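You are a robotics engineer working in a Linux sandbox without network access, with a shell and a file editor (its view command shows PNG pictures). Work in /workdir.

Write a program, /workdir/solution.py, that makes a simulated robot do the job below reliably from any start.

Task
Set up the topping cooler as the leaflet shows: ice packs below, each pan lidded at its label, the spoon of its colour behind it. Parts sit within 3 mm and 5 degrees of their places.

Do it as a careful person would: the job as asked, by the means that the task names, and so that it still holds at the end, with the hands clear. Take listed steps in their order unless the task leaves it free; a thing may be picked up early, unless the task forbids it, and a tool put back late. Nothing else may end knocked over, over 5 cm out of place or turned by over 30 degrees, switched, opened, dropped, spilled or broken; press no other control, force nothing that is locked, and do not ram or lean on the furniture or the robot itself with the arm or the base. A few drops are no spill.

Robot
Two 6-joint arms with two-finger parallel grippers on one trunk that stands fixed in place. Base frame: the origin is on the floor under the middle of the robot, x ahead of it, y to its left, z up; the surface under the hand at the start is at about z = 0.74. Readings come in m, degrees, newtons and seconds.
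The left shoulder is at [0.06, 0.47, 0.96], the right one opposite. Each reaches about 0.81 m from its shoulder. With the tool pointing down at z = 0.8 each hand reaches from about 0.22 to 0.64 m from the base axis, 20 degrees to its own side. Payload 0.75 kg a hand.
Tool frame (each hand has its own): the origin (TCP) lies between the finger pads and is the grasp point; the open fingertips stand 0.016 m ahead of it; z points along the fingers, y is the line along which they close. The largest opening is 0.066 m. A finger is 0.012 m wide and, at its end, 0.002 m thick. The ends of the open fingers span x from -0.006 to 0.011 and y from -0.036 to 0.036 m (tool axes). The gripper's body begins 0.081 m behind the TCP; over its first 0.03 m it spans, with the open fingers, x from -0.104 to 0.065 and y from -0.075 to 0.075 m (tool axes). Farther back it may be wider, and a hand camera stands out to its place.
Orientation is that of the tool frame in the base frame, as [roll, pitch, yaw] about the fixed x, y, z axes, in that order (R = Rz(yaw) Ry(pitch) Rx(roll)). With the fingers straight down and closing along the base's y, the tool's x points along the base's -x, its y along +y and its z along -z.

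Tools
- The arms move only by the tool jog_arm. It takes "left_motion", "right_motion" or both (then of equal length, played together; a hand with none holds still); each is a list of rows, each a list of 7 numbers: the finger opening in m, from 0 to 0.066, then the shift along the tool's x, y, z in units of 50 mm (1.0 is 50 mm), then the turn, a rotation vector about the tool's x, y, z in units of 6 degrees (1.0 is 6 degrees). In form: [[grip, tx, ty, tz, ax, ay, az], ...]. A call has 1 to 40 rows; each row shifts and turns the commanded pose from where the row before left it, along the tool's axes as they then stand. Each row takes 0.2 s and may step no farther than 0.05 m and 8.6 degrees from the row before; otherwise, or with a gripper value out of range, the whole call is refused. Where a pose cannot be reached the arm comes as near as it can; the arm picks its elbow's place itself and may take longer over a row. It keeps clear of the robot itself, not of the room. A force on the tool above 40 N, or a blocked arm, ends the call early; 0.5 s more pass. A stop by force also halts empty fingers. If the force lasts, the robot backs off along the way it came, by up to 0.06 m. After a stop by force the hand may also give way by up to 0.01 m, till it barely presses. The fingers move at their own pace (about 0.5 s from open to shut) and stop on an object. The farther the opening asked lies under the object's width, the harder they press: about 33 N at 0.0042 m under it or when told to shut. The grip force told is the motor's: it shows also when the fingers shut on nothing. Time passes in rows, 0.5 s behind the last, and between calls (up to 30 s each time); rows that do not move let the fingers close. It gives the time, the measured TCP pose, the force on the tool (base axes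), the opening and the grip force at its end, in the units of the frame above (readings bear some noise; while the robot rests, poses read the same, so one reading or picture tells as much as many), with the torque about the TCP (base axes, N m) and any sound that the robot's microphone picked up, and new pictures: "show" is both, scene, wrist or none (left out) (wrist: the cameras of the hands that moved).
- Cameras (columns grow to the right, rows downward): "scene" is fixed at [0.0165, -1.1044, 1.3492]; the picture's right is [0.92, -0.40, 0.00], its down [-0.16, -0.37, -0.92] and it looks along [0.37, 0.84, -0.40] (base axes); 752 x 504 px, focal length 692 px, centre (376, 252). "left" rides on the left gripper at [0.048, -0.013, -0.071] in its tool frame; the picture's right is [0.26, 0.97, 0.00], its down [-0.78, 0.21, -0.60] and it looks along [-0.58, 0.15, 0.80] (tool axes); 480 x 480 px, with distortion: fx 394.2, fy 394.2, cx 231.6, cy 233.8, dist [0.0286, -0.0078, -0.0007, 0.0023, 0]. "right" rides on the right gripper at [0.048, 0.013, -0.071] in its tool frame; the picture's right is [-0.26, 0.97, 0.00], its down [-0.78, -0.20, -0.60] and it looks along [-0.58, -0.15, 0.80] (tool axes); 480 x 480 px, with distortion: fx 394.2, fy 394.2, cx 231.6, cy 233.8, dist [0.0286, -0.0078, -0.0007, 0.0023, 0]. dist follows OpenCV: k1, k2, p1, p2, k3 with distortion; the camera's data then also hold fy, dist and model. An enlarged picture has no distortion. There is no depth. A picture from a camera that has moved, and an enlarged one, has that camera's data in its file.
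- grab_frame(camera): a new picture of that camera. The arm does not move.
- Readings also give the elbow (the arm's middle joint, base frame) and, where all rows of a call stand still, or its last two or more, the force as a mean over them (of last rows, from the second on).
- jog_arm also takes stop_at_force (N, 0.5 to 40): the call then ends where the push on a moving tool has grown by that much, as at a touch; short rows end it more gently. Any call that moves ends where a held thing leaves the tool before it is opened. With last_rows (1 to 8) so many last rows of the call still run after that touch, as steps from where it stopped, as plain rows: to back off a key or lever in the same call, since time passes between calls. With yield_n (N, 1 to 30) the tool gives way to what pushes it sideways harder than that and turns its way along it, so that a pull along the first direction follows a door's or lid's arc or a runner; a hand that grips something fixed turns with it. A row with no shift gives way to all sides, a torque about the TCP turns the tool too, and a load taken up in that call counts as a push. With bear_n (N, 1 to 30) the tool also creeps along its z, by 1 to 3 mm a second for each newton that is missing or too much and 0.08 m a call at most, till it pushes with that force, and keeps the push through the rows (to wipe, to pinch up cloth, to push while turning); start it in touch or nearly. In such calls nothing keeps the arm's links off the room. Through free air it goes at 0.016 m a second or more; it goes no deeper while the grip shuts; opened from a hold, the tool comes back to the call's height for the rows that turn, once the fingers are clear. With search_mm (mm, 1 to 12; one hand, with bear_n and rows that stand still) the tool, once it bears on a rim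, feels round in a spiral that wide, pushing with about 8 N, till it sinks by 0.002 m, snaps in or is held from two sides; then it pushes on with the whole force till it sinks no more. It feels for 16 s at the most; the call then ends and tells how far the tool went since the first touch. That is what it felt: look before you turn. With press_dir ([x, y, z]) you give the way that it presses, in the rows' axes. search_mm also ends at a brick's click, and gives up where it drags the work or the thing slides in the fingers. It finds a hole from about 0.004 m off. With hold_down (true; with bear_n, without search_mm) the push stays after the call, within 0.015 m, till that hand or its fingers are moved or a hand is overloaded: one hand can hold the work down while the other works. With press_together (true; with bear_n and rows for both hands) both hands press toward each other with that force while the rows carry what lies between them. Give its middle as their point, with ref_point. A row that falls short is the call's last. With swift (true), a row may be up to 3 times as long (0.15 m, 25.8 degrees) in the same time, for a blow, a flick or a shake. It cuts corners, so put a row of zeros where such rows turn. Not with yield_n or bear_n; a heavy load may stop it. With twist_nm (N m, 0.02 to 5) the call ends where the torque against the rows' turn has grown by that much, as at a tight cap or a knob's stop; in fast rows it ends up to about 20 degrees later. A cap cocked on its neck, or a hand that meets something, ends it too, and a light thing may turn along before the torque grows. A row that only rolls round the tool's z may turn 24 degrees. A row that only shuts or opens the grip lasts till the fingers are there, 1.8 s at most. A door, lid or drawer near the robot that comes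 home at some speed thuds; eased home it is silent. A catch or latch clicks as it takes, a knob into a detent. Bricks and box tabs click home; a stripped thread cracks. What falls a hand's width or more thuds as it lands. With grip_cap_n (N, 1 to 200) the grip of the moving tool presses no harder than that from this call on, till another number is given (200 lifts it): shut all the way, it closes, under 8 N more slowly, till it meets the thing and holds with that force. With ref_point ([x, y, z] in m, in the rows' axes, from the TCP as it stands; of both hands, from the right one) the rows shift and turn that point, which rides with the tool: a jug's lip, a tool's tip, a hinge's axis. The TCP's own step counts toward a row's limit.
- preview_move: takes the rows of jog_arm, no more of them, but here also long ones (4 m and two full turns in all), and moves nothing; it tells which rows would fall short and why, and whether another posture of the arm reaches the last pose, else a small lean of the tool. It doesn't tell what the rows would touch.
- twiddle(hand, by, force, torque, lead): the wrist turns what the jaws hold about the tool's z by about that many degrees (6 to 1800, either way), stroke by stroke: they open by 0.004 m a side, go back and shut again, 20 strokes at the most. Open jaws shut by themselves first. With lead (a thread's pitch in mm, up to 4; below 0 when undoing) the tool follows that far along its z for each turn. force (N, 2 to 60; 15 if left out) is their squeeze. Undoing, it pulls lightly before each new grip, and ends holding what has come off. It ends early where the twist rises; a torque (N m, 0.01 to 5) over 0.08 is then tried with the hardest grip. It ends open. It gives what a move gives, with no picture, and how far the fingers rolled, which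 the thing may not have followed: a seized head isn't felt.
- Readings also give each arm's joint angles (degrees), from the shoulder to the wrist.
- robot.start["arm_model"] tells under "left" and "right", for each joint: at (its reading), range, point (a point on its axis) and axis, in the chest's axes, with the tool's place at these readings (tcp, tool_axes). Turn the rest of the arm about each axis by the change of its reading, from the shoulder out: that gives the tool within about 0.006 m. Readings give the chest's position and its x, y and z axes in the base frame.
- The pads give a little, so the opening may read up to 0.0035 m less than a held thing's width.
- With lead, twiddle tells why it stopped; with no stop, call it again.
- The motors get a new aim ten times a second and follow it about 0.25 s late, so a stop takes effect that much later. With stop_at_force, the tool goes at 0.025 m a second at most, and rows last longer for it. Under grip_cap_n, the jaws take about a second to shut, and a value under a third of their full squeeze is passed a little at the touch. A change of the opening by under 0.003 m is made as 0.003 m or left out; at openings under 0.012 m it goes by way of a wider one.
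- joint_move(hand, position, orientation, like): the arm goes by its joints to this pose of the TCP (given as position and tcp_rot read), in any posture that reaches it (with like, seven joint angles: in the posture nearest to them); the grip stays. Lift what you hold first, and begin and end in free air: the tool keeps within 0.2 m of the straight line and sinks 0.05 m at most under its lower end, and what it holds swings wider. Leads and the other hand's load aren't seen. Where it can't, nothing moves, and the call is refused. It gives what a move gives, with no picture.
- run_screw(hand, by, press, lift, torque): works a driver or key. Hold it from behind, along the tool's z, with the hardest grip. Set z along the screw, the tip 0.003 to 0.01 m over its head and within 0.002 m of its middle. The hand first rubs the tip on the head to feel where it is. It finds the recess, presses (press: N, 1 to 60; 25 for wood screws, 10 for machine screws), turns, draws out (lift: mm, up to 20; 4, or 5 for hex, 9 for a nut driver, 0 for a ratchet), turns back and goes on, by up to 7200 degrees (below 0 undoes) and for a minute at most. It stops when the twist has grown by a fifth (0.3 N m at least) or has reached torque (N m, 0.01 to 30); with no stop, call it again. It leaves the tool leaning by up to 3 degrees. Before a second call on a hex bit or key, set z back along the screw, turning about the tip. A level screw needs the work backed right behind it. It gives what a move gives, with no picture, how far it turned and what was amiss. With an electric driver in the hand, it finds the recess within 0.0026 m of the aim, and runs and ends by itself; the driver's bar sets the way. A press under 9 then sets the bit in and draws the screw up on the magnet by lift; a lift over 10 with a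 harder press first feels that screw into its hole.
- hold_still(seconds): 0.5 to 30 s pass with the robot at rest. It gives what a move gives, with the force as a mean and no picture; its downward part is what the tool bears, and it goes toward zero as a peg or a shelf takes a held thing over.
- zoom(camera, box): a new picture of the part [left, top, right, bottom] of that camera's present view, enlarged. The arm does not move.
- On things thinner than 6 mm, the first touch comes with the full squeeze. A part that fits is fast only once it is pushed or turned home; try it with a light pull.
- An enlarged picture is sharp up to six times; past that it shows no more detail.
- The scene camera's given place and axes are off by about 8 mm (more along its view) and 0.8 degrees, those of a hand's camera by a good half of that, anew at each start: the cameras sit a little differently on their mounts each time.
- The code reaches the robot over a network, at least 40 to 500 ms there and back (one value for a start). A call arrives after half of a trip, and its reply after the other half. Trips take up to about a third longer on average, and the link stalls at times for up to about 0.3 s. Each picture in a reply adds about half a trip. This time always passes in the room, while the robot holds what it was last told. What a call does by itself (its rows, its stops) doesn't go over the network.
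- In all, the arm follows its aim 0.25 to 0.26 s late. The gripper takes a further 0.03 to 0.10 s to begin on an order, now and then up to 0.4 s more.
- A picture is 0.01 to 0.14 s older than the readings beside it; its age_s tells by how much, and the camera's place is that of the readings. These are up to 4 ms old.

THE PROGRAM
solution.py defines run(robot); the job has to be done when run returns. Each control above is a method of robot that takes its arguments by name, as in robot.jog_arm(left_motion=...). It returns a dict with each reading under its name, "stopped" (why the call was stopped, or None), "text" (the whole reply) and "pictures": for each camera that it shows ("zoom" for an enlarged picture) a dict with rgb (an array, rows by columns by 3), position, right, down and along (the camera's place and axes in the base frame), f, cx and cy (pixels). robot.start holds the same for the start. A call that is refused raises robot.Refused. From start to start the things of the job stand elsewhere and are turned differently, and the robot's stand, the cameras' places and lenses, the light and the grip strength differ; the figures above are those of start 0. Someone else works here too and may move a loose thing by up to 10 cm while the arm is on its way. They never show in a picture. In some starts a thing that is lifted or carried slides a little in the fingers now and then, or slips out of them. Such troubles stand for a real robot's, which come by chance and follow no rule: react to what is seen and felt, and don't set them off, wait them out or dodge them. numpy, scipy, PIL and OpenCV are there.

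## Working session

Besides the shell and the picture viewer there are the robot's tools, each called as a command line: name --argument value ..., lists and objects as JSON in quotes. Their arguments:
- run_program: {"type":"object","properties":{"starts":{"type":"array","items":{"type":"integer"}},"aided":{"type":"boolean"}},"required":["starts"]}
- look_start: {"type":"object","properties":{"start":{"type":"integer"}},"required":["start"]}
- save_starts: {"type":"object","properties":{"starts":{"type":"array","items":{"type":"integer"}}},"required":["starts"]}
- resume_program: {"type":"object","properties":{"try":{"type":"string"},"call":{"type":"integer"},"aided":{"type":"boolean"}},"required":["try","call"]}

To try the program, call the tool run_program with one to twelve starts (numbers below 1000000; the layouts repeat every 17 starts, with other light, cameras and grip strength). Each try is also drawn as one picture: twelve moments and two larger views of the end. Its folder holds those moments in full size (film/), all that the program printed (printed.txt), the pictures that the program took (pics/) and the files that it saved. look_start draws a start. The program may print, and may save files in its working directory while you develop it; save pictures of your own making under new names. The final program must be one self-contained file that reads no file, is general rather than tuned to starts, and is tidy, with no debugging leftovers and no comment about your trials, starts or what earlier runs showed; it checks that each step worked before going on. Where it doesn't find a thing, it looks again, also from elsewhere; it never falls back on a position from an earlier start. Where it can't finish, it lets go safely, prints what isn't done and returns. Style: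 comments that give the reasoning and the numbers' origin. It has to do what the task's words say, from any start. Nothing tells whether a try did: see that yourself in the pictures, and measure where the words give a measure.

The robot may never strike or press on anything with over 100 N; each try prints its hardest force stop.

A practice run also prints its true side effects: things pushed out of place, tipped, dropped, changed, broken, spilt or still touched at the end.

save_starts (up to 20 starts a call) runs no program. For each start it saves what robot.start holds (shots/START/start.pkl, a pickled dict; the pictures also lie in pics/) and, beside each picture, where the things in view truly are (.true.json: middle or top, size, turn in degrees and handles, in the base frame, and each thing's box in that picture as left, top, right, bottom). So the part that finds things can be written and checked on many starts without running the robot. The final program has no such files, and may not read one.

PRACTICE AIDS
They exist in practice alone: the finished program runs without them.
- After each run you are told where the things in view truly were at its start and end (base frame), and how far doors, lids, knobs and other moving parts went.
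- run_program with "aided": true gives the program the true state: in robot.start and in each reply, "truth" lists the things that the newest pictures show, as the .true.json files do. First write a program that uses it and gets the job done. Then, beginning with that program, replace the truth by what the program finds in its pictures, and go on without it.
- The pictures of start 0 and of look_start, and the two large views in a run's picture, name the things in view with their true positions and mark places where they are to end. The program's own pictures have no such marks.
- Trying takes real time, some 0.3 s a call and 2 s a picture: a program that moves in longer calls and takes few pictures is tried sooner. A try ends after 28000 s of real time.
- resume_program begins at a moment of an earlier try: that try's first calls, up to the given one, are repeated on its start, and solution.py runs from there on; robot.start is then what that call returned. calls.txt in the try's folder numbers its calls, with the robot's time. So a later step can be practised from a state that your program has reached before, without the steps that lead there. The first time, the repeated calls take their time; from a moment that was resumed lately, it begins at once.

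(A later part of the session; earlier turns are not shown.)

```bash
cd /workdir && cat src/p6_world.py
```

```text
# ---------------------------------------------------------------------------- the robot in its room

# The share of a thing's edges that has to be borne out; chance gives about 0.15, a true fit over 0.4.
SUPPORT = {'cooler': 0.3, 'leaflet': 0.25, 'frame': 0.35, 'stand': 0.35, 'lid': 0.3, 'ice pack': 0.27,
           'pan': 0.28, 'spoon': 0.3}
# The same over all views from close by.  It is stricter for lids and pans, whose rims are so alike.
PROOF = {'cooler': 0.25, 'frame': 0.38, 'stand': 0.45, 'lid': 0.48, 'ice pack': 0.3, 'pan': 0.45, 'spoon': 0.38}
NOWHERE = np.eye(4)     # a thing that is not found is kept on the floor under the robot, out of the way


class Thing:
    """A thing whose pose is estimated relative to its holder: an arm, another thing, or none."""

    def __init__(self, kind, colour, estimate):
        self.kind, self.colour, self.estimate = kind, colour, estimate
        self.shape, self.rank, self.holder = SHAPES[kind], list(SHAPES).index(kind), None
        self.name = f'{colour} {kind}' if colour else kind
        self.taken_from, self.proof = NOWHERE, PROOF.get(kind)

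    def pose(self, readings=None):
        return self.holder.pose(readings) @ self.estimate.value if self.holder else self.estimate.value

    def unknowns(self):
        return [self.estimate] + (self.holder.unknowns() if self.holder else [])

    def in_hand(self):
        return isinstance(self.holder, Arm)

    def found(self):
        return self.pose()[2, 3] > TABLE / 2


class World:
    """Both arms, the three cameras and the things: looking, clearance and moving."""

    # The arms' pedestals, and the space between them that the robot keeps its hands out of.
    FIXED = np.array([[[-0.08, y - 0.1, 0.7], [0.17, y + 0.1, 0.9]] for y in (-0.47, 0.47)]
                     + [[[-0.2, -0.8, 0.7], [0.195, 0.8, 0.85]]])

    # While a thing is not found, all under this height counts as taken: a pan on top of the lids.
    CEILING = TABLE + 0.17

    def __init__(self, robot):
        self.robot, self.belief = robot, Belief()
        self.arms = {name: Arm(robot, self.belief, name) for name in ('left', 'right')}
        self.scene = self.belief.new(camera_pose(robot.start['pictures']['scene']), sigmas(np.array([8, 8, 14]), 0.8))
        self.things = []
        self.counter_colour = dict.fromkeys(('scene', 'left', 'right'), np.log([170.0, 155, 130]))
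        self.ceiling = self.CEILING

    def other(self, arm):
        return self.arms['right' if arm.name == 'left' else 'left']

    def add(self, kind, colour, T, sigma):
        self.things.append(Thing(kind, colour, self.belief.new(T, sigma)))
        return self.things[-1]

    def all(self, kind):
        return [thing for thing in self.things if thing.kind == kind]

    def hand_over(self, thing, holder, doubt, T=None):
        """Give a thing, where it is or at T, to a new holder."""
        T = thing.pose() if T is None else T
        if thing.in_hand():
            thing.holder.load = None
        elif isinstance(holder, Arm):
            thing.taken_from = T
        thing.holder, thing.estimate.value = holder, inv(holder.pose()) @ T if holder else T
        if thing.in_hand():
            holder.load = thing
        self.belief.forget(thing.estimate, doubt)

    # ---- looking

    def readings(self):
        return {name: Reading(arm.joints, arm.opening) for name, arm in self.arms.items()}

    def camera(self, name, readings=None):
        if name == 'scene':
            return self.scene.value
        arm = self.arms[name]
        return arm.pose(readings) @ arm.mount.value

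    def picture(self, camera, centre=None, width=None):
        """A new picture; with centre and width, of that part of the room, enlarged."""
        lens = self.robot.start['pictures'][camera]
        full, reply = np.array(lens['rgb'].shape[1::-1]), None
        if centre is not None:
            p = apply(inv(self.camera(camera)), centre)
            half = full / 2 * max(lens['f'] * width / max(p[2], 0.02) / full[1], 1 / 6)
            if half[1] < 0.42 * full[1]:
                middle = np.clip(p[:2] / p[2] * lens['f'] + (lens['cx'], lens['cy']), half, full - half)
                reply = self.robot.zoom(camera=camera, box=[int(v) for v in (*(middle - half), *(middle + half))])
        picture = reply['pictures']['zoom'] if reply else self.robot.grab_frame(camera=camera)['pictures'][camera]
        if camera in self.arms:
            self.arms[camera].note_picture(picture)
        return View(picture, camera, self.readings())

    def robot_depth(self, view):
        """For each pixel, how far away the robot's own body blocks the view."""
        if view.depth is not None:
            return view.depth
        back = inv(self.camera(view.camera, view.readings))
        depth = np.full(view.size[::-1], 9.0, np.float32)
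        for name, arm in self.arms.items():
            joints, opening = view.readings[name]
            if name == view.camera:     # the rest lies behind it
                blocks = [apply(arm.tool(joints), b) for b in arm.hand_blocks(opening)[:8]]
            else:
                blocks = arm.blocks(arm.true_joints(joints), opening)
                blocks.append(corners(*self.FIXED[int(arm.side > 0)]))
            for block in blocks:
                points = apply(back, block).reshape(8, 3)
                if points[:, 2].min() < 0.01 < points[:, 2].max():
                    points = apply(back, skin(block, 10 * MM))
                points = points[points[:, 2] > 0.01]
                if len(points) > 2:
                    hull = cv2.convexHull(np.clip(view.project(points), -9000, 9000).astype(np.int32))
                    layer = np.full_like(depth, 9.0)
                    cv2.fillConvexPoly(layer, hull, float(points[:, 2].min()))
                    np.minimum(depth, layer, out=depth)
        view.depth = cv2.erode(depth, np.ones((13, 13), np.uint8))
        return view.depth

    def visibility(self, view, thing=None):
        """A test for points (in the camera's axes): are they clear of the robot and the other things?"""
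        depth, camera = self.robot_depth(view), self.camera(view.camera, view.readings)
        # An edge right beside a part that was put in or on later would be mistaken for that part's.
        others = [(t.shape.boxes, inv(t.pose(view.readings)) @ camera, 2.5 if thing and t.rank > thing.rank else 0.3)
                  for t in self.things if t is not thing and t.kind != 'leaflet']

        def visible(points):
            pixel = np.clip(view.project(points), 0, view.size - 1).astype(int)
            free = depth[pixel[:, 1], pixel[:, 0]] > points[:, 2]
            # Things rest on each other, so a sight line starts 3 mm in front of its point.
            start = points - unit(points) * 3 * MM
            for boxes, T, grow in others:
                free &= ~behind_boxes(apply(T, start), T[:3, 3], boxes, grow * MM)
            return free
        return visible

    def relation(self, view, thing):
        """The thing's pose in the camera as a function, and the unknowns it depends on."""
        arm = self.arms.get(view.camera)
        unknowns = thing.unknowns() + ([arm.offset, arm.sway, arm.mount] if arm else [self.scene])
        return (lambda: inv(self.camera(view.camera, view.readings)) @ thing.pose(view.readings),
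                list(dict.fromkeys(unknowns)))

    def take_in(self, view, thing, fit):
        self.belief.fuse(*self.relation(view, thing), fit.pose, fit.information)

    def fit(self, view, thing, learn=False):
        """Fit a thing where it is expected; with learn, a fit that holds goes into the estimate."""
        expected, cov = self.belief.expect(*self.relation(view, thing))
        visible = self.visibility(view, thing)
        fit = fit_edges(thing.shape, view, expected, cov, visible)
        if fit is None and thing.in_hand() and thing.holder.name == view.camera:
            # Of a spoon between the fingers only the end may show.
            fit = fit_edges(thing.shape, view, expected, cov, visible, spacing=3.5)
        if learn and fit and fit.support > SUPPORT[thing.kind]:
            self.take_in(view, thing, fit)
        return fit

    # ---- clearance

    def obstacles(self, ignore=(), extra=()):
        """(shape, inverse pose) of the things that stand about; extra adds (shape, pose) pairs."""
        standing = [(t.shape, t.pose()) for t in self.things if not t.in_hand() and t not in ignore]
        return [(shape, inv(T)) for shape, T in [*standing, *extra]]

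    def distances(self, points, obstacles, limit=0.04, floor=True):
        """Each point's distance from the obstacles and (with floor) the counter, up to the limit."""
        gap = np.minimum(points[:, 2] - (self.ceiling if floor else 0), limit)
        for shape, back in obstacles:
            local = points @ back[:3, :3].T + back[:3, 3]
            near = (np.abs(local - shape.middle) < shape.bounds[1] - shape.middle + limit).all(1)
            if near.any():
                gap[near] = np.minimum(gap[near], box_distance(local[near], shape.boxes))
        near = points[:, 0] < self.FIXED[:, 1, 0].max() + limit
        gap[near] = np.minimum(gap[near], box_distance(points[near], self.FIXED))
        return gap

    def keep_off(self, arm, postures=None):
        """A search tree of an arm's body, now or in those postures, for the other arm to keep off."""
        postures = [arm.true_joints()] if postures is None else postures
        points = [arm.body(q, OPEN)[0][::3] for q in postures]
        if arm.load:
            points += [apply(arm.fk(q) @ arm.load.estimate.value, arm.load.shape.skin) for q in postures]
        return cKDTree(np.concatenate(points))

    def room(self, arm, q, obstacles, neighbour):
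        """Free room round an arm and its load.  Between the arms 20 mm count as none."""
        points, margin = arm.body(q, arm.opening)
        if arm.load:
            carried = apply(arm.fk(q) @ arm.load.estimate.value, arm.load.shape.skin)
            points, margin = np.r_[points, carried], np.r_[margin, np.zeros(len(carried))]
        apart = neighbour.query(points[::3], distance_upper_bound=0.07)[0].min() - 0.02
        return min((self.distances(points, obstacles) - margin).min(), apart)

    # ---- moving

    def jog(self, arm, rows):
        """Play rows.  A stop drops the command, which then has to be set anew in free air."""
        for first in range(0, len(rows), 40):
            motion = [[float(v) for v in row] for row in rows[first:first + 40]]
            try:
                reply = self.robot.jog_arm(**{arm.name + '_motion': motion})
                why = reply['stopped'] or next((reply[key] for key in reply if 'out of reach' in key), None)
            except self.robot.Refused as refusal:
                why = f'refused: {refusal}'
            if why:
                reply = self.robot.hold_still(seconds=1)    # time for the fingers to shut if they are empty
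            for each in self.arms.values():
                each.note(reply)
            if why:
                arm.command, arm.synced = arm.fk(arm.joints), False
            if arm.load and arm.opening < 4 * MM:       # the thinnest grip is 10 mm
                dropped = arm.load
                self.hand_over(dropped, None, sigmas(1, 1))
                raise Lost(dropped, 'has slipped out of the fingers')
            if why:
                raise Trouble(f'the {arm.name} arm was stopped ({why})')

    def follow(self, arm, path):
        """Go through joint postures, one a row, and rest for a row at the last."""
        self.jog(arm, arm.rows_along([*path, path[-1]]))

    def slide(self, arm, T, step=0.01):
        """Move the tool straight to a pose close by."""
        q = arm.ik(T, arm.bend())
        path = None if q is None else self.line(arm, arm.true_joints(), q, step)
        if path is None:
            raise Trouble(f'the {arm.name} arm is at the end of its reach')
        self.follow(arm, path)
        return q

    def settle(self, arm, T, tolerance, tries=8):
        """Move to a pose close by, and correct till fingertips or load are that close to it."""
        def miss():
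            return np.linalg.norm(arm.miss(T, arm.true_joints()), axis=1).max()

        if miss() > 5 * MM:
            arm.learn(self.slide(arm, T), 0.4)
        for k in range(tries):
            if miss() < tolerance:
                break
            goal, arm.sense = arm.corrected(T), np.zeros(6)
            self.follow(arm, [goal])
            arm.learn(goal, 0.4 / (1 + k / 4))      # what is left after some tries is mostly scatter
        return miss()

    def set_fingers(self, arm, opening):
        arm.order = float(np.clip(opening, 0, OPEN))
        self.jog(arm, arm.rows_to(arm.command) * 2)

    def synchronise(self, arm):
        """Rows are relative to a command that is never told; a joint move sets it to a known one."""
        aim = arm.fk(arm.joints + arm.lag(arm.true_joints()) - arm.bias)
        turn = Rotation.from_matrix(aim[:3, :3]).as_euler('xyz', degrees=True)
        try:
            reply = self.robot.joint_move(hand=arm.name, position=aim[:3, 3].tolist(), orientation=turn.tolist())
        except self.robot.Refused:
            return
        arm.note(reply)
        arm.command, arm.synced, arm.bias = aim, True, np.zeros(6)

    @staticmethod
    def glide(arm, q0, q1, step=0.02):
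        """Postures from q0 to q1, all joints turning evenly."""
        far = np.linalg.norm(arm.fk(q0)[:3, 3] - arm.fk(q1)[:3, 3])
        n = int(max(far / step, np.linalg.norm(q1 - q0) / (6 * DEG))) + 1
        return list(np.linspace(q0, q1, n + 1)[1:])

    @staticmethod
    def line(arm, q0, q1, step=0.02):
        """Postures from q0 to q1 with the wrist on a straight line and the hand turning evenly,
        so that a level load stays level; None if the joints cannot do that."""
        A, B = arm.fk(q0), arm.fk(q1)
        turn = rotvec(B[:3, :3] @ A[:3, :3].T)
        w0, w1 = arm.wrist(A), arm.wrist(B)
        for way in (turn, turn - 2 * np.pi * unit(turn)):
            far = max(np.linalg.norm(w1 - w0), np.linalg.norm(B[:3, 3] - A[:3, 3]))
            n = int(max(far / step, np.linalg.norm(way) / (5 * DEG), np.abs(q1 - q0).max() / (5 * DEG))) + 1
            path = [q0]
            for t in np.arange(1, n + 1) / n:
                R = rot(way * t) @ A[:3, :3]
                q = arm.ik(pose(arm.shoulder + w0 + (w1 - w0) * t + arm.HAND * R[:, 2], R), np.sign(q0[4]))
                if q is None or np.abs(q - path[-1]).max() > 25 * DEG or not arm.allowed(q, arm.SPARE):
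                    break
                path.append(q)
            else:
                if np.abs(path[-1] - q1).max() < DEG:
                    return path[1:]
        return None

    @staticmethod
    def raised(arm, q, height, back):
        """The posture with the tool lifted to a height, and drawn back by that much or as the reach demands."""
        T = arm.fk(q)
        w = arm.wrist(T) + UP * max(height - T[2, 3], 0)
        level = np.linalg.norm(w[:2])
        fits = np.sqrt(max(max(0.585, np.linalg.norm(arm.wrist(T))) ** 2 - w[2] ** 2, 0.01))
        w[:2] *= max(min(level - back, fits), min(level, 0.25)) / level
        return arm.ik(shifted(T, w - arm.wrist(T)), np.sign(q[4]))

    def ways(self, arm, start, goal):
        """Postures to pass through, simplest first: straight, up and over, round by the front, and
        at last by way of random ones over both ends."""
        low, high = sorted(arm.fk(q)[2, 3] for q in (start, goal))
        heights, backs = [low] + [high + h for h in (0, 0.025, 0.05, 0.08, 0.12, 0.17, 0.24)], (0, 0.07, 0.15, 0.25)
        for height, back0, back1 in sorted(itertools.product(heights, backs, backs), key=lambda o: 3 * o[0] + o[1] + o[2]):
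            yield [self.raised(arm, q, height, back) for q, back in ((start, 0), (start, back0), (goal, back1), (goal, 0))]
        rng, level = np.random.default_rng(0), arm.load and arm.load.kind == 'pan'

        def over(q):
            T, turn = arm.fk(q), rng.normal(size=3) * (not level, not level, 1.5) * 12 * DEG
            shift = rng.uniform((-0.15, -0.15, 0), (0.1, 0.15, 0.2))
            return arm.ik(pose(T[:3, 3] + shift, rot(turn) @ T[:3, :3]), np.sign(q[4]))

        exits, entries = ([over(q) for _ in range(150)] for q in (start, goal))
        for i, k in sorted(itertools.product(range(150), repeat=2), key=sum):
            yield [exits[i], entries[k]]

    def route(self, arm, goal):
        """A clear path to a posture, or None."""
        start, obstacles, neighbour = arm.true_joints(), self.obstacles(), self.keep_off(self.other(arm))
        ends = [(arm.fk(q), self.room(arm, q, obstacles, neighbour)) for q in (start, goal)]
        known = {}

        def clear(q):
            # The arm strays by up to 15 mm on the way; near the ends it is slow and may be closer.
            here = arm.fk(q)[:3, 3]
            needed = min(0.018, *[gap - 1.5 * MM + 0.12 * np.linalg.norm(here - T[:3, 3]) for T, gap in ends])
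            return self.room(arm, q, obstacles, neighbour) > needed

        def leg(a, b):
            key = a.tobytes() + b.tobytes()
            if key not in known:
                path = self.line(arm, a, b) if arm.load else None
                if path is None and not (arm.load and arm.load.kind == 'pan'):
                    path = self.glide(arm, a, b)
                known[key] = path if path and all(clear(q) for k in (0, 2, 1, 3) for q in path[::-1][k::4]) else None
            return known[key]

        for way in self.ways(arm, start, goal):
            if len(known) > 900:    # about 20 s of searching
                break
            if all(q is not None and arm.allowed(q, arm.SPARE) for q in way):
                stops = [start, *way, goal]
                pairs = [(a, b) for a, b in zip(stops, stops[1:]) if np.abs(a - b).max() > 0.01 * DEG]
                if all(leg(a, b) for a, b in pairs[-1:] + pairs):
                    # A pause keeps a corner sharp.
                    return [q for a, b in pairs for q in leg(a, b) + [b]] or [goal]
        return None

    def try_travel(self, arm, goal):
        path = None if goal is None else self.route(arm, goal)
        if path is not None:
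            self.follow(arm, path)
            if np.abs(arm.true_joints() - goal).max() > 8 * DEG:
                raise Trouble(f'the {arm.name} arm came to another posture than planned')
            arm.learn(goal, np.array([0.7, 0.7, 0.7, 0.4, 0.4, 0.5]))      # the wrist joints mostly scatter
        return path is not None

    def travel(self, arm, goal):
        if not self.try_travel(arm, goal):
            raise Trouble(f'no clear way for the {arm.name} arm')

    def home(self, arm):
        """Park an arm high at its own side, where it neither hides nor hinders anything."""
        parked = arm.ik(pose((0.3, 0.44 * arm.side, 1.15), lean(0, 10 * DEG)), 1)
        if arm.load:    # a turn of the waist alone keeps it level
            parked = self.raised(arm, arm.true_joints(), 1.0, 0)
            if parked is None:
                return
            parked[0] = 0
        if np.abs(parked - arm.true_joints()).max() > 10 * DEG:
            self.travel(arm, parked)
        if not arm.synced:
            self.synchronise(arm)

    def look_from(self, arm, postures):
        """A picture from each posture that the arm gets to, with the fingers wide so that they hide least."""
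        views = []
        for q in postures:
            if self.try_travel(arm, q):
                if arm.order < OPEN:
                    self.set_fingers(arm, OPEN)
                views.append(self.picture(arm.name))
        return views

    @staticmethod
    def aim(arm, target, heading, tilt, distance):
        """The tool pose from which the hand camera sees the target between the fingers."""
        R, mount = lean(heading, tilt), arm.mount.value
        sight = R @ mount[:3, :3] @ unit((0, -0.1, 1))
        return pose(np.asarray(target) - sight * distance - R @ mount[:3, 3], R)
```

```bash
cd /workdir && cat src/p9a_hands.py
```

```text
# ---------------------------------------------------------------------------- measuring parts

# How a part may lie off its grip, along and about the tool's axes: the flat pads square it up, but
# it can swing about the line between them, and slide along them.
GRIPPED = sigmas(np.array([1.5, 0.4, 1.5]), np.array([1.0, 3, 1.0]))
SLID = sigmas(np.array([6, 0.6, 6]), np.array([1.5, 9, 1.5]))
SWUNG = sigmas(np.array([8, 2, 8]), np.array([5, 20, 5]))


def measure(world, views, thing, *doubts, limp=None):
    """Measure a thing afresh, granting it the first of the doubts, or a later one if that fits
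    clearly better.  They hold about the fingertips if it is held, else in level axes.  With the
    later ones, the arm 'limp' may also be farther off than usual.  The first view may settle on
    the wrong one of two close edges, so the views are tried in both orders.

    False, with nothing changed, if it does not show there; None if too little of it is in sight to tell.
    """
    before, needed, outcome, hidden = world.belief.snapshot(), thing.proof, None, True
    about = (inv(thing.estimate.value) @ pose(TIPS * 0.6) if thing.in_hand()
             else pose(rotation=thing.pose()[:3, :3].T))
    for doubt, order in itertools.product(doubts, (1, -1)[:len(views)]):
        world.belief.forget(thing.estimate, doubt, about, keep=1)
        if limp and doubt is not doubts[0]:
            world.belief.forget(limp.sway, 3 * Arm.SWAY, keep=1)
        fits = [fit for fit in (world.fit(view, thing, learn=True) for view in views[::order]) if fit]
        hidden = hidden and all(fit.count < 40 for fit in fits)
        if any(fit.support > SUPPORT[thing.kind] for fit in fits):
            counts, supports = np.array([(fit.count, fit.support) for fit in fits]).T
            score = np.average(supports, weights=np.sqrt(counts))
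            if score > needed:
                # With more freedom some more edges are met by chance, the more so the fewer there are.
                needed, outcome = score + 0.03 + 0.4 / np.sqrt(counts.sum()), world.belief.snapshot()
        world.belief.restore(before)
        if needed > 0.75:       # nothing will fit clearly better
            break
    world.belief.restore(outcome or before)
    return True if outcome else None if hidden else False


def apart(A, B):
    """Distance and angle between two poses."""
    step = between(A, B)
    return np.linalg.norm(step[:3]), np.linalg.norm(step[3:])


def from_aside(world, thing, width=0.24):
    return world.picture('scene', apply(thing.pose(), thing.shape.middle), width)


def look_at_holder(world, views, holder, but=None):
    """Measure the cooler or the stand, which is loose too, and the parts that are in it."""
    doubts = standing(0.3, 0.08), standing(0.3, 0.08), standing(4, 2)
    if measure(world, views[::-1], holder, *doubts, limp=world.arms[views[0].camera]) is False:
        raise Lost(holder)
    for part in world.things:
        if part.holder is holder and part is not but:
            measure(world, views[:1], part, sigmas(np.array([0.2, 0.2, 0]), np.array([0, 0, 0.1])))


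def doubts_in_holder(thing, share):
    """A part on its seat can only shift and turn, a spoon also lean; a part off its seat may lie anyhow."""
    level = sigmas(np.array([1.5, 1.5, 0.1]), np.array([0.1, 0.1, 2]))
    return (sigmas(1.5, 2) if thing.kind == 'spoon' else level) * share, sigmas(2, 3), sigmas(4, 8)


def look_at_part(world, arm, thing, share):
    """Measure a thing that is not held, after what it stands in.

    From close by the hand sees only a few of the cooler's many parallel edges, so there the scene
    camera has to look too.
    """
    views, doubts = [world.picture(arm.name)], (standing(2, 2) * share, standing(7, 7))
    if (thing.holder or thing).kind == 'cooler':
        views.append(from_aside(world, thing))
    if thing.holder:
        look_at_holder(world, views, thing.holder, thing)
        doubts = doubts_in_holder(thing, share)
    seen = measure(world, views, thing, *doubts)
    if seen is False or (seen is None and not thing.holder):
        raise Lost(thing)


def look_at_load(world, arm, share, cooler=None):
    """Measure the part in the fingers, and with it the cooler, so that the arm's errors cancel.
    False if the part does not show there."""
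    thing, views = arm.load, [world.picture(arm.name)]
    if cooler:
        views.append(from_aside(world, thing))
        look_at_holder(world, views, cooler)
    seen = measure(world, views, thing, GRIPPED * share, SLID / 2, SLID, limp=arm)
    return seen is not False or bool(measure(world, views, thing, SWUNG))


def inspect(world, arm, cooler, latest=None):
    """Measure the parts in the cooler; the latest must show.  The scene camera looks along the
    cooler, so a hand looks from above or, to see if the spoons lean sideways, from the front."""
    parts = sorted((t for t in world.things if t.holder is cooler), key=lambda t: -t.rank)
    views = look_down(world, arm, cooler, 0.18 * any(part.kind == 'spoon' for part in parts)) or [world.picture(arm.name)]
    views.insert(0, from_aside(world, cooler, 0.27))
    if not measure(world, views, cooler, standing(1, 0.3), standing(4, 2)):
        raise Lost(cooler)
    for part in parts:
        if part is latest:
            if not measure(world, views, part, *doubts_in_holder(part, 1)):
                raise Lost(part)
        elif part.kind not in ('lid', 'spoon'):
            measure(world, views, part, doubts_in_holder(part, 0.3)[0])
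        elif measure(world, views, part, *doubts_in_holder(part, 0.3)) is False:
            raise Lost(part)    # these lie on top, where a falling part may knock them off


# ---------------------------------------------------------------------------- taking and placing

def descend(world, arm, over, start, end):
    """Go down from one height to another in stages, lest the hand stray or lean on something."""
    for height in np.linspace(start, end, int((start - end) / (13 * MM)) + 2)[1:]:
        if world.settle(arm, over(height), 1.6 * MM, 3) > 4 * MM and world.settle(arm, over(height), 3 * MM, 2) > 4 * MM:
            raise Blocked(f'something is in the way of the {arm.name} hand')


def squared(T, grip, tool):
    """The pose that a part at T takes as the flat pads close on it: square to them, and centred."""
    middle, across = apply(T @ grip.tool, TIPS), tool[:3, 1]
    turn = np.cross((T @ grip.tool)[:3, 1], across)
    centring = across * ((tool[:3, 3] - middle) @ across)
    return pose(middle + centring, rot(unit(turn) * np.arcsin(np.linalg.norm(turn)))) @ shifted(T, -middle)


def grasp(world, thing, stance):
    """Shut the fingers on a thing.  False, with the hand over its place, if it is not as the plan had it."""
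    arm, grip = stance.arm, stance.grip
    approach = inv(stance.thing) @ arm.fk(stance.joints)

    def over(height):
        return shifted(thing.pose() @ approach, UP * height)

    def as_planned(share):
        look_at_part(world, arm, thing, share)
        distance, angle = apart(stance.thing, thing.pose())
        return distance < 6 * MM and angle < 6 * DEG

    world.home(world.other(arm))
    world.set_fingers(arm, grip.opening)
    world.travel(arm, arm.ik(over(LOOK), np.sign(stance.joints[4])))
    if not as_planned(1):
        return False
    world.settle(arm, over(NEAR), 2 * MM, 4)
    if not as_planned(0.4):
        return False
    world.settle(arm, over(NEAR), 1.6 * MM, 4)
    descend(world, arm, over, NEAR, 0)
    if not as_planned(0.4):
        rise(world, arm)
        return False
    world.settle(arm, over(0), 1.6 * MM, 3)
    world.set_fingers(arm, 0)
    # The pads give by up to 3.5 mm; a part that is gripped askew reads wider.
    if not grip.width - 6 * MM < arm.opening < (grip.width + grip.opening) / 2:
        world.set_fingers(arm, grip.opening)
        raise Lost(thing, 'was missed by the fingers')
    return True


def rise(world, arm):
    """Take the open fingers up, slowly while they are still beside what they held."""
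    start = arm.tool()
    world.slide(arm, shifted(start, UP * NEAR), 8 * MM)
    world.slide(arm, shifted(start, UP * LOOK))


def drag(world, thing, stance, move):
    """Slide a thing over the counter, by a move in its own axes."""
    arm, bias = stance.arm, stance.arm.bias
    T, start = thing.pose(), arm.tool()
    end = T @ move @ inv(T) @ start
    try:
        world.slide(arm, end, 3 * MM)
        world.settle(arm, end, 4 * MM, 9)
        # The arm is sprung by the pull; left so, it would jerk as the fingers open.
        arm.bias, arm.sense = bias, np.zeros(6)
        world.follow(arm, [arm.true_joints()])
    finally:
        arm.bias, T = bias, arm.tool() @ inv(start) @ T
        world.hand_over(thing, None, standing(3, 3), on_table(*T[:2, 3], yaw_of(T)))
        world.set_fingers(arm, stance.grip.opening)
    rise(world, arm)


def take(world, thing, stance):
    """Pick a part up, if it is as the plan had it."""
    arm, grip = stance.arm, stance.grip
    if not grasp(world, thing, stance):
        return
    T, tool, lift = thing.pose(), arm.tool(), ENTRY[thing.kind][0] * MM if thing.holder else 0.03
    world.hand_over(thing, arm, sigmas(0.3, 0.3), squared(T, grip, tool))
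    arm.grip = grip._replace()
    world.slide(arm, shifted(tool, UP * lift))
    if not look_at_load(world, arm, 1):
        thing.estimate.value = inv(tool) @ T        # it may be wedged just as it lay
        look_at_load(world, arm, 1)


def wedged(thing):
    """Is a held part more than 8 degrees off square?  The pads then hold it by its corners only."""
    return thing.in_hand() and np.abs(thing.estimate.value[1, :2]).max() < np.cos(8 * DEG)


def let_go(world, arm, holder):
    """Open the fingers, as wide as there is room, and rise clear."""
    obstacles, kind, grip = world.obstacles(), arm.load.kind, arm.grip
    world.hand_over(arm.load, holder, sigmas(0.5, 0.5))
    roomy = world.distances(arm.body(arm.true_joints(), grip.opening)[0], obstacles, floor=False).min() > 3 * MM
    if kind == 'spoon' and holder:
        # It stands on a round tip, and only friction on the slot's back rim keeps it from tipping
        # sideways.  So the fingers first guide it, with 1.2 mm of play, till it has sunk against that.
        world.set_fingers(arm, grip.width + 2.4 * MM)
        world.robot.hold_still(seconds=1)
    world.set_fingers(arm, grip.opening if roomy else grip.width + SLACK)
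    rise(world, arm)


def sunk(thing, rest):
    """Where a part that is let go comes to lie: as high and as level as at 'rest'."""
    T, middle = thing.pose(), thing.shape.middle
    turn = T[:3, :3] @ rest[:3, :3].T
    R = rot_z(np.arctan2(turn[1, 0], turn[0, 0])) @ rest[:3, :3]
    return pose(np.r_[apply(T, middle)[:2], apply(rest, middle)[2]] - R @ middle, R)


def put(world, thing, stance, cooler=None, seat=None):
    """Set a held part down: on its seat in the cooler, or else on the counter."""
    arm = thing.holder
    local = inv(cooler.pose()) @ stance.thing if cooler else None

    def goal():
        return cooler.pose() @ local if cooler else stance.thing

    def over(height):
        # A spoon's tip is at its front face; it is aimed 2 mm back, toward the slot's middle.
        back = np.clip((height - 0.04) / 0.015, 0, 1) * 2 * MM * (thing.kind == 'spoon')
        return shifted(goal() @ pose((back, 0, 0)), UP * height) @ inv(thing.estimate.value)

    def look(share):
        if not look_at_load(world, arm, share, cooler) and cooler:
            thing.proof *= 0.98     # it may be the light that is poor
            raise Trouble(f'the {thing.name} does not show in the fingers')

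    high, low, hover = np.array(ENTRY[thing.kind] if cooler else (30, 12, 1.2)) * MM
    world.home(world.other(arm))
    world.travel(arm, arm.ik(over(high), np.sign(stance.joints[4])))
    look(0.4)
    if cooler:
        world.settle(arm, over((high + low) / 2), 2 * MM, 4)
        world.settle(arm, over(low), 1.5 * MM, 4)
        look(0.2)
    world.settle(arm, over(low), (1.2 if cooler else 2) * MM, 12)
    # What is learnt while the part may rub on its guides does not hold for the way back.
    bias = arm.bias
    try:
        descend(world, arm, over, low, hover)
        for _ in range(3 if cooler else 0):
            world.settle(arm, over(hover), 1.0 * MM, 5)
            look(0.2)
            if world.settle(arm, over(hover), 1.3 * MM, 0) < 1.3 * MM:
                break
    except Blocked:
        if cooler:      # else the part has met the counter early, and may as well be let go
            raise
    finally:
        arm.bias = bias
    rest = goal() if cooler is None else cooler.pose() @ seat
    rest = sunk(thing, rest @ pose(rotation=rot_y(2 * DEG)) if cooler and thing.kind == 'spoon' else rest)
    let_go(world, arm, cooler)
    world.hand_over(thing, cooler, sigmas(0.3, 0.2), rest)
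```

```bash
cd /workdir && cat src/p9b_job.py
```

```text
# ---------------------------------------------------------------------------- the job

LIMIT = 2.9     # mm; the task allows 3
RADIUS = 0.145  # from the cooler's middle to its corners
LEANING = 2.1 * MM      # a spoon leans back against its slot, which puts its middle this far off


def match_colours(shares):
    """The order of the three colours that suits three sightings best; None if one is unclear."""
    if None in shares:
        return None
    order = max(itertools.permutations(COLOURS), key=lambda o: sum(s[c] for s, c in zip(shares, o)))
    return order if all(s[c] > 0.3 for s, c in zip(shares, order)) else None


class Job:
    def __init__(self, robot):
        self.world = World(robot)
        self.faults = (Trouble, robot.Refused, ValueError, np.linalg.LinAlgError)
        self.cooler, self.views = None, []
        self.seats, self.under = {}, {}     # for each part, in order: its seat, and the parts it covers

    # ---- getting to know the counter

    def look_again(self, attempt):
        """New pictures of the whole counter, from other places with each attempt."""
        world, self.views = self.world, []
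        for arm in world.arms.values():
            if not arm.load:
                world.home(world.other(arm))
                self.views += look_round(world, arm, (0, 0.06, -0.05)[attempt])
                if self.seats and self.cooler.found():
                    self.views += look_down(world, arm, self.cooler)
                world.home(arm)

    def insist(self, what, find):
        """The result of find() on the pictures at hand, or else on new ones."""
        for attempt in (1, 2, None):
            found = find()
            if found:
                return found
            if attempt is None:
                raise Trouble(f'{what() if callable(what) else what} cannot be found')
            self.look_again(attempt)

    def search(self, thing, views):
        return locate(self.world, views, thing, on_counter(self.world, views, thing))

    def calibrate(self):
        """Calibrate cameras and arms on the cooler, anew if it does not stand still meanwhile."""
        world = self.world
        self.cooler = cooler = world.add('cooler', None, NOWHERE, sigmas(1, 1))
        blank = world.belief.snapshot()
        for attempt in range(3):
            world.belief.restore(blank)
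            first = world.picture('scene')
            self.look_again(attempt)
            if not all(calibrate_mount(world, arm, self.views) for arm in world.arms.values()):
                continue
            ignorant = world.belief.snapshot()
            # Till the arms are calibrated, their pictures disagree by centimetres.
            if not any(self.search(cooler, [v for v in self.views if v.camera == name]) for name in world.arms):
                continue
            close = []
            for arm in world.arms.values():
                close += look_at_cooler(world, arm, cooler)
                world.home(arm)
            if (calibrate_arms(world, cooler, self.views + close, ignorant)
                    and all(measure(world, [from_aside(world, cooler, width)], cooler, np.zeros(6)) for width in (0.7, 0.3))
                    and measure(world, [first], cooler, np.zeros(6)) is not False):
                return close
        raise Trouble('the arms cannot be calibrated on the cooler')

    def discover(self):
        """Find the leaflet and the loose things.  What is found no longer confuses the search for
        the rest, so each set of pictures is gone through twice."""
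        wanted = ([('leaflet', None), ('frame', None)] + [('pan', colour) for colour in COLOURS]
                  + [('ice pack', None)] * 2 + [('stand', None)] + [('lid', None)] * 3)
        missing = [self.world.add(kind, colour, NOWHERE, sigmas(1, 1)) for kind, colour in wanted]

        def find():
            for _ in range(2):
                missing[:] = [thing for thing in missing if not self.search(thing, self.views)]
            return not missing
        self.insist(lambda: ', '.join(f'the {thing.name}' for thing in missing), find)

    def find_spoons(self, stand):
        """The spoons stand in the three slots of their stand, 5 mm up, and lean back by 5 degrees."""
        world = self.world
        if np.cos(yaw_of(stand.pose())) < 0:    # the stand looks the same from both sides; the spoons face the robot
            world.hand_over(stand, None, standing(1, 0.5), stand.pose() @ HALF_TURN)
        slots = [stand.pose() @ pose(np.array([x - 1.7, 0, 5]) * MM, rot_y(5 * DEG)) for x in (-45, 0, 45)]
        handle = np.array([(0, y, z) for y in (-2, 0, 2) for z in range(60, 125, 6)]) * MM
        colours = self.insist("the spoons' colours", lambda: match_colours(
            [colour_at(world, self.views, apply(T, handle)) for T in slots]))
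        for colour, T in zip(colours, slots):
            world.hand_over(world.add('spoon', colour, T, sigmas(1, 1)), stand, sigmas(1, 1.5))

    def survey(self):
        """Find everything, read the labels, and give each part its seat."""
        world, close = self.world, self.calibrate()
        self.discover()
        self.find_spoons(world.all('stand')[0])
        world.ceiling = TABLE

        # The coloured bands lie 12 mm over and under a label's middle.
        places = (-PITCH, 0, PITCH)
        bands = [np.array([(-90.7, y + k, z) for k in range(-28, 29, 7) for z in (33, 57)]) * MM for y in places]
        labels = self.insist("the labels' colours", lambda: match_colours(
            [colour_at(world, self.views + close, apply(self.cooler.pose(), band)) for band in bands]))

        def row(kind, x, ys, z, yaw=0):
            # Of parts that are all alike the nearest go first, which clears the way to the others.
            things = sorted(world.all(kind), key=lambda t: labels.index(t.colour) if t.colour else t.pose()[0, 3])
            self.seats.update({t: pose(np.array([x, y, z]) * MM, rot_z(yaw * DEG)) for t, y in zip(things, ys)})
            return things

        packs = row('ice pack', WELL, (-58, 58), FLOOR, 90)
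        frame, = row('frame', WELL, (0,), LEDGE, 90)
        pans = row('pan', WELL, places, LEDGE - 22)
        lids = row('lid', WELL, places, LEDGE + 32)
        row('spoon', SLOTS, places, SLOT_FLOOR)
        self.under = {frame: packs, **{pan: [frame] for pan in pans}, **{lid: [pan] for lid, pan in zip(lids, pans)}}

    # ---- when something goes wrong

    def back_off(self):
        """Bring hands that are down among the things straight up, and give stopped arms a known command."""
        world = self.world
        for arm in world.arms.values():
            for _ in range(4):
                above = shifted(arm.tool(), UP * 0.025)
                q = arm.ik(above, arm.bend())
                room = world.room(arm, arm.true_joints(), world.obstacles(), world.keep_off(world.other(arm)))
                if room > 0.012 or q is None or not arm.allowed(q, arm.SPARE / 2):
                    break
                world.slide(arm, above)
            if not arm.synced:
                world.synchronise(arm)

    def guesses(self, thing, last):
        """Where a lost thing may be.  A part may also have fallen on its seat, back into its slot, or
        on top of something."""
        world = self.world
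        found = on_counter(world, self.views, thing)
        if thing not in self.seats:
            return [(last, standing(3, 2))] + found
        views = self.views + [from_aside(world, self.cooler, 0.4)]
        for T in (last, thing.taken_from, self.cooler.pose() @ self.seats[thing]):
            shares = colour_at(world, views, apply(T, coloured_points(thing)), thing)
            if shares and shares[colour_of(thing)] > 0.5:
                found.append((T, sigmas(2, 3)))
        return found + tumbled(world, views, thing, last[:3, 3])

    def find_again(self, thing):
        world, last = self.world, thing.pose()
        world.hand_over(thing, None, sigmas(1, 1), NOWHERE)
        thing.proof *= 0.96     # it may be the light that is poor
        world.ceiling = world.CEILING
        self.look_again(0)
        self.insist(f'the {thing.name}', lambda: locate(world, self.views, thing, self.guesses(thing, last)))
        world.ceiling = TABLE
        if thing.kind == 'stand' and thing.pose()[:3, 0] @ last[:3, 0] < 0:
            world.hand_over(thing, None, standing(1, 0.5), thing.pose() @ HALF_TURN)
        for holder in [self.cooler] + world.all('stand') if thing in self.seats else ():
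            over = apply(inv(holder.pose()) @ thing.pose(), thing.shape.middle) - holder.shape.middle
            if (np.abs(over) < holder.shape.bounds[1] - holder.shape.middle)[:2].all():
                world.hand_over(thing, holder, sigmas(0.5, 0.7))

    def recover(self, trouble):
        """Get clear and find what is lost.  That may run into trouble of its own."""
        lost = []
        for _ in range(4):
            print(f'{trouble}; trying again')
            if isinstance(trouble, Lost) and trouble.thing not in lost:
                lost.append(trouble.thing)
            try:
                self.back_off()
                while lost:
                    self.find_again(lost[0])
                    lost.pop(0)
                return
            except Trouble as further:
                trouble = further
        raise trouble

    def finish(self):
        """Set down what a hand holds, and park both."""
        world = self.world
        for arm in world.arms.values():
            for _ in range(3):
                try:
                    self.back_off()
                    if arm.load:
                        world.ceiling = TABLE
                        put(world, arm.load, Planner(world, arm.load, []).plan([], 0).give)
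                    world.home(arm)
                    break
                except self.faults as trouble:
                    print(trouble)

    # ---- the cooler

    def awkwardness(self, place):
        """What the hardest spoon would cost to put in, with the cooler at that place and otherwise complete."""
        worst = 0
        for spoon in self.world.all('spoon'):
            planner = Planner(self.world, spoon, [])
            planner.obstacles = [(t.shape, inv(place @ T)) for t, T in [(self.cooler, np.eye(4)), *self.seats.items()]
                                 if t is not spoon]
            gives = planner.gives(releases('spoon', place @ self.seats[spoon]), planner.grips)
            # Out of reach, the nearer to a shoulder the better.
            far = min(np.linalg.norm((place @ self.seats[spoon])[:3, 3] - arm.shoulder) for arm in self.world.arms.values())
            worst = max(worst, min([s.cost + s.grip.cost for s in gives], default=50 * far))
        return worst

    def slides_freely(self, move):
        """Is there 5 mm of room round the cooler as it shifts and turns by that much?"""
        C, obstacles = self.cooler.pose(), self.world.obstacles([self.cooler])
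        points = np.concatenate([apply(C @ twist(move * share), self.cooler.shape.skin) for share in (0.5, 1)])
        return self.world.distances(points, obstacles, floor=False).min() > 5 * MM

    def better_move(self):
        """The shift and turn of the cooler that is most worth its while, also if only 4/5 of it is made.
        It stays well inside the 50 mm and 30 degrees that the task allows."""
        C, best = self.cooler.pose(), np.zeros(6)
        bound = self.awkwardness(C)
        for length, angle, yaw in itertools.product((0.02, 0.028, 0.036), (0, -25, 25, -50, 50), range(-21, 22, 7)):
            move = np.r_[-length * rot_z(angle * DEG)[:, 0], 0, 0, yaw * DEG]
            cost = 0.5 + 60 * length + abs(yaw) / 10
            if cost + 1.5 < bound and self.slides_freely(move):     # no spoon costs less than 1.5
                cost += max(self.awkwardness(C @ twist(move * share)) for share in (0.8, 1))
                if cost < bound:
                    bound, best = cost, move
        return best

    def pulls(self, move, setbacks):
        """(cost, stance, move) for the pulls that do most of a move of the cooler.

        It slides on its corners, RADIUS from its middle, so a pull turns it by lever x shift / RADIUS^2.
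        """
        planner, wanted = Planner(self.world, self.cooler, setbacks), move[[0, 1, 5]] * (1, 1, RADIUS)
        for stance in planner.takes(1000):
            x, y = apply(stance.grip.tool, TIPS)[:2] / RADIUS
            locked = unit((y, -x, 1))       # the way that it cannot be moved by this grip
            made = wanted - locked * (locked @ wanted)
            part = np.r_[made[:2], 0, 0, 0, made[2] / RADIUS]
            ends = planner.stances(stance.thing @ twist(part), [(stance.arm, stance.grip)], LOOK)
            if np.linalg.norm(made) > 5 * MM and planner.best(ends, True, 1) and self.slides_freely(part):
                yield abs(locked @ wanted) / (3 * MM) + stance.cost, stance, part

    def draw_near(self):
        """The spoon slots lie at the very end of the arms' reach, or beyond it, where the arms are
        limp.  So the empty cooler is drawn a little nearer if that helps much."""
        world, cooler, setbacks = self.world, self.cooler, []
        place = cooler.pose() @ twist(self.better_move())
        enough = self.awkwardness(place) + 0.7
        for _ in range(8):
            move = between(cooler.pose(), place)
            if np.linalg.norm(move[:2]) < 9 * MM and abs(move[5]) < 6 * DEG and self.awkwardness(cooler.pose()) < enough:
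                return
            _, stance, move = min(self.pulls(move, setbacks), key=lambda p: p[0], default=(0, None, None))
            if stance is None:
                return
            try:
                if grasp(world, cooler, stance):
                    drag(world, cooler, stance, twist(move))
                    inspect(world, stance.arm, cooler)
            except Trouble as trouble:
                setbacks.append((stance.joints, 4))
                self.recover(trouble)
                if apart(place, cooler.pose())[0] > 0.05:       # someone has put it elsewhere
                    place = cooler.pose() @ twist(self.better_move())
                    enough = self.awkwardness(place) + 0.7

    # ---- the parts

    def offset(self, thing):
        """How far a part's middle is off its place, in the cooler's axes, and by how much the part is turned."""
        T, seat, middle = inv(self.cooler.pose()) @ thing.pose(), self.seats[thing], thing.shape.middle
        turns = (np.eye(4),) if thing.kind == 'spoon' else (np.eye(4), HALF_TURN)
        return apply(T, middle) - apply(seat, middle), min(apart(seat @ turn, T)[1] for turn in turns)

    def base(self, thing):
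        """A lid has to suit both the cooler and its pan, so this is how far its pan is off."""
        return self.offset(self.under[thing][0])[0] * (1, 1, 0) if thing.kind == 'lid' else np.zeros(3)

    def seated(self, thing, limit):
        """Is a part within that many mm and 4.5 degrees?  Up to 1.5 mm of height are the cameras' error."""
        way, angle = self.offset(thing)
        way[2] = max(abs(way[2]) - 1.5 * MM, 0)
        if thing.kind == 'spoon' and abs(way[0] - LEANING) < 1.2 * MM:
            way[0] = LEANING
        distance = max(np.linalg.norm(way), np.linalg.norm(way - self.base(thing)))
        return thing.holder is self.cooler and distance < limit * MM and angle < 4.5 * DEG

    def bring(self, thing):
        """Take a part and put it down, as often as it takes to have it on its seat.

        Of the task's 3 mm, one is at first kept for the measurement's error and for nudges by later
        parts.  Less for a spoon, which has to lean 2 mm back against its slot.
        """
        world, seat, setbacks = self.world, self.seats[thing], []
        limit, failures = 2.4 if thing.kind == 'spoon' else 1.8, 0
        for attempt in range(40):
            if self.seated(thing, min(limit, LIMIT)):
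                return
            if not thing.in_hand():
                failures = 0
                if thing.holder is None and self.wanting()[0] is not thing:
                    return      # an earlier part has been knocked off its seat
            # A part that is wedged, or twice does not go in, is set aside and taken anew.
            aside = failures > 1 or wedged(thing)
            targets = [] if aside else releases(thing.kind, self.cooler.pose() @ shifted(seat, self.base(thing) / 2))
            leg = Planner(world, thing, setbacks).plan(targets, patience=5 + attempt)
            stance = leg.give if thing.in_hand() else leg.take
            try:
                if not thing.in_hand():
                    take(world, thing, stance)
                elif leg.final:
                    put(world, thing, stance, self.cooler, seat)
                    setbacks.append((stance.joints, 0.5))
                    limit += 0.25
                    inspect(world, stance.arm, self.cooler, thing)
                else:
                    put(world, thing, stance)
                    look_at_part(world, stance.arm, thing, 1)
                    if failures > 1:
                        inspect(world, stance.arm, self.cooler)
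            except Trouble as trouble:
                setbacks.append((stance.joints, 1 if isinstance(trouble, Lost) else 4))
                failures += 1
                self.recover(trouble)
        raise Trouble(f'the {thing.name} could not be seated')

    def unfinished(self):
        return [thing for thing in self.seats if not self.seated(thing, LIMIT)]

    def wanting(self):
        """The parts, in their order, that are off their seats and that nothing covers yet."""
        covered = [t for top, under in self.under.items() if top.holder is self.cooler for t in under]
        return [thing for thing in self.unfinished() if thing not in covered or thing.holder is not self.cooler]

    def work(self):
        """Bring each part in its turn, and again if it is pushed off while nothing covers it yet.
        When all are in, each hand has a last look."""
        world, inspectors = self.world, []
        self.draw_near()
        for _ in range(3 * len(self.seats)):
            if self.wanting():
                self.bring(self.wanting()[0])
                inspectors = list(world.arms.values())
            elif inspectors:
                arm = inspectors.pop()
                try:
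                    world.home(world.other(arm))
                    inspect(world, arm, self.cooler)
                except Trouble as trouble:
                    self.recover(trouble)


def run(robot):
    job = Job(robot)
    try:
        job.survey()
        job.work()
    except job.faults as trouble:
        print(f'Giving up: {trouble}')
    job.finish()
    if not job.seats:
        print('Not done: nothing has been put into the cooler')
    elif job.unfinished():
        print('Not done, as they are not in their places:', ', '.join(thing.name for thing in job.unfinished()))
```

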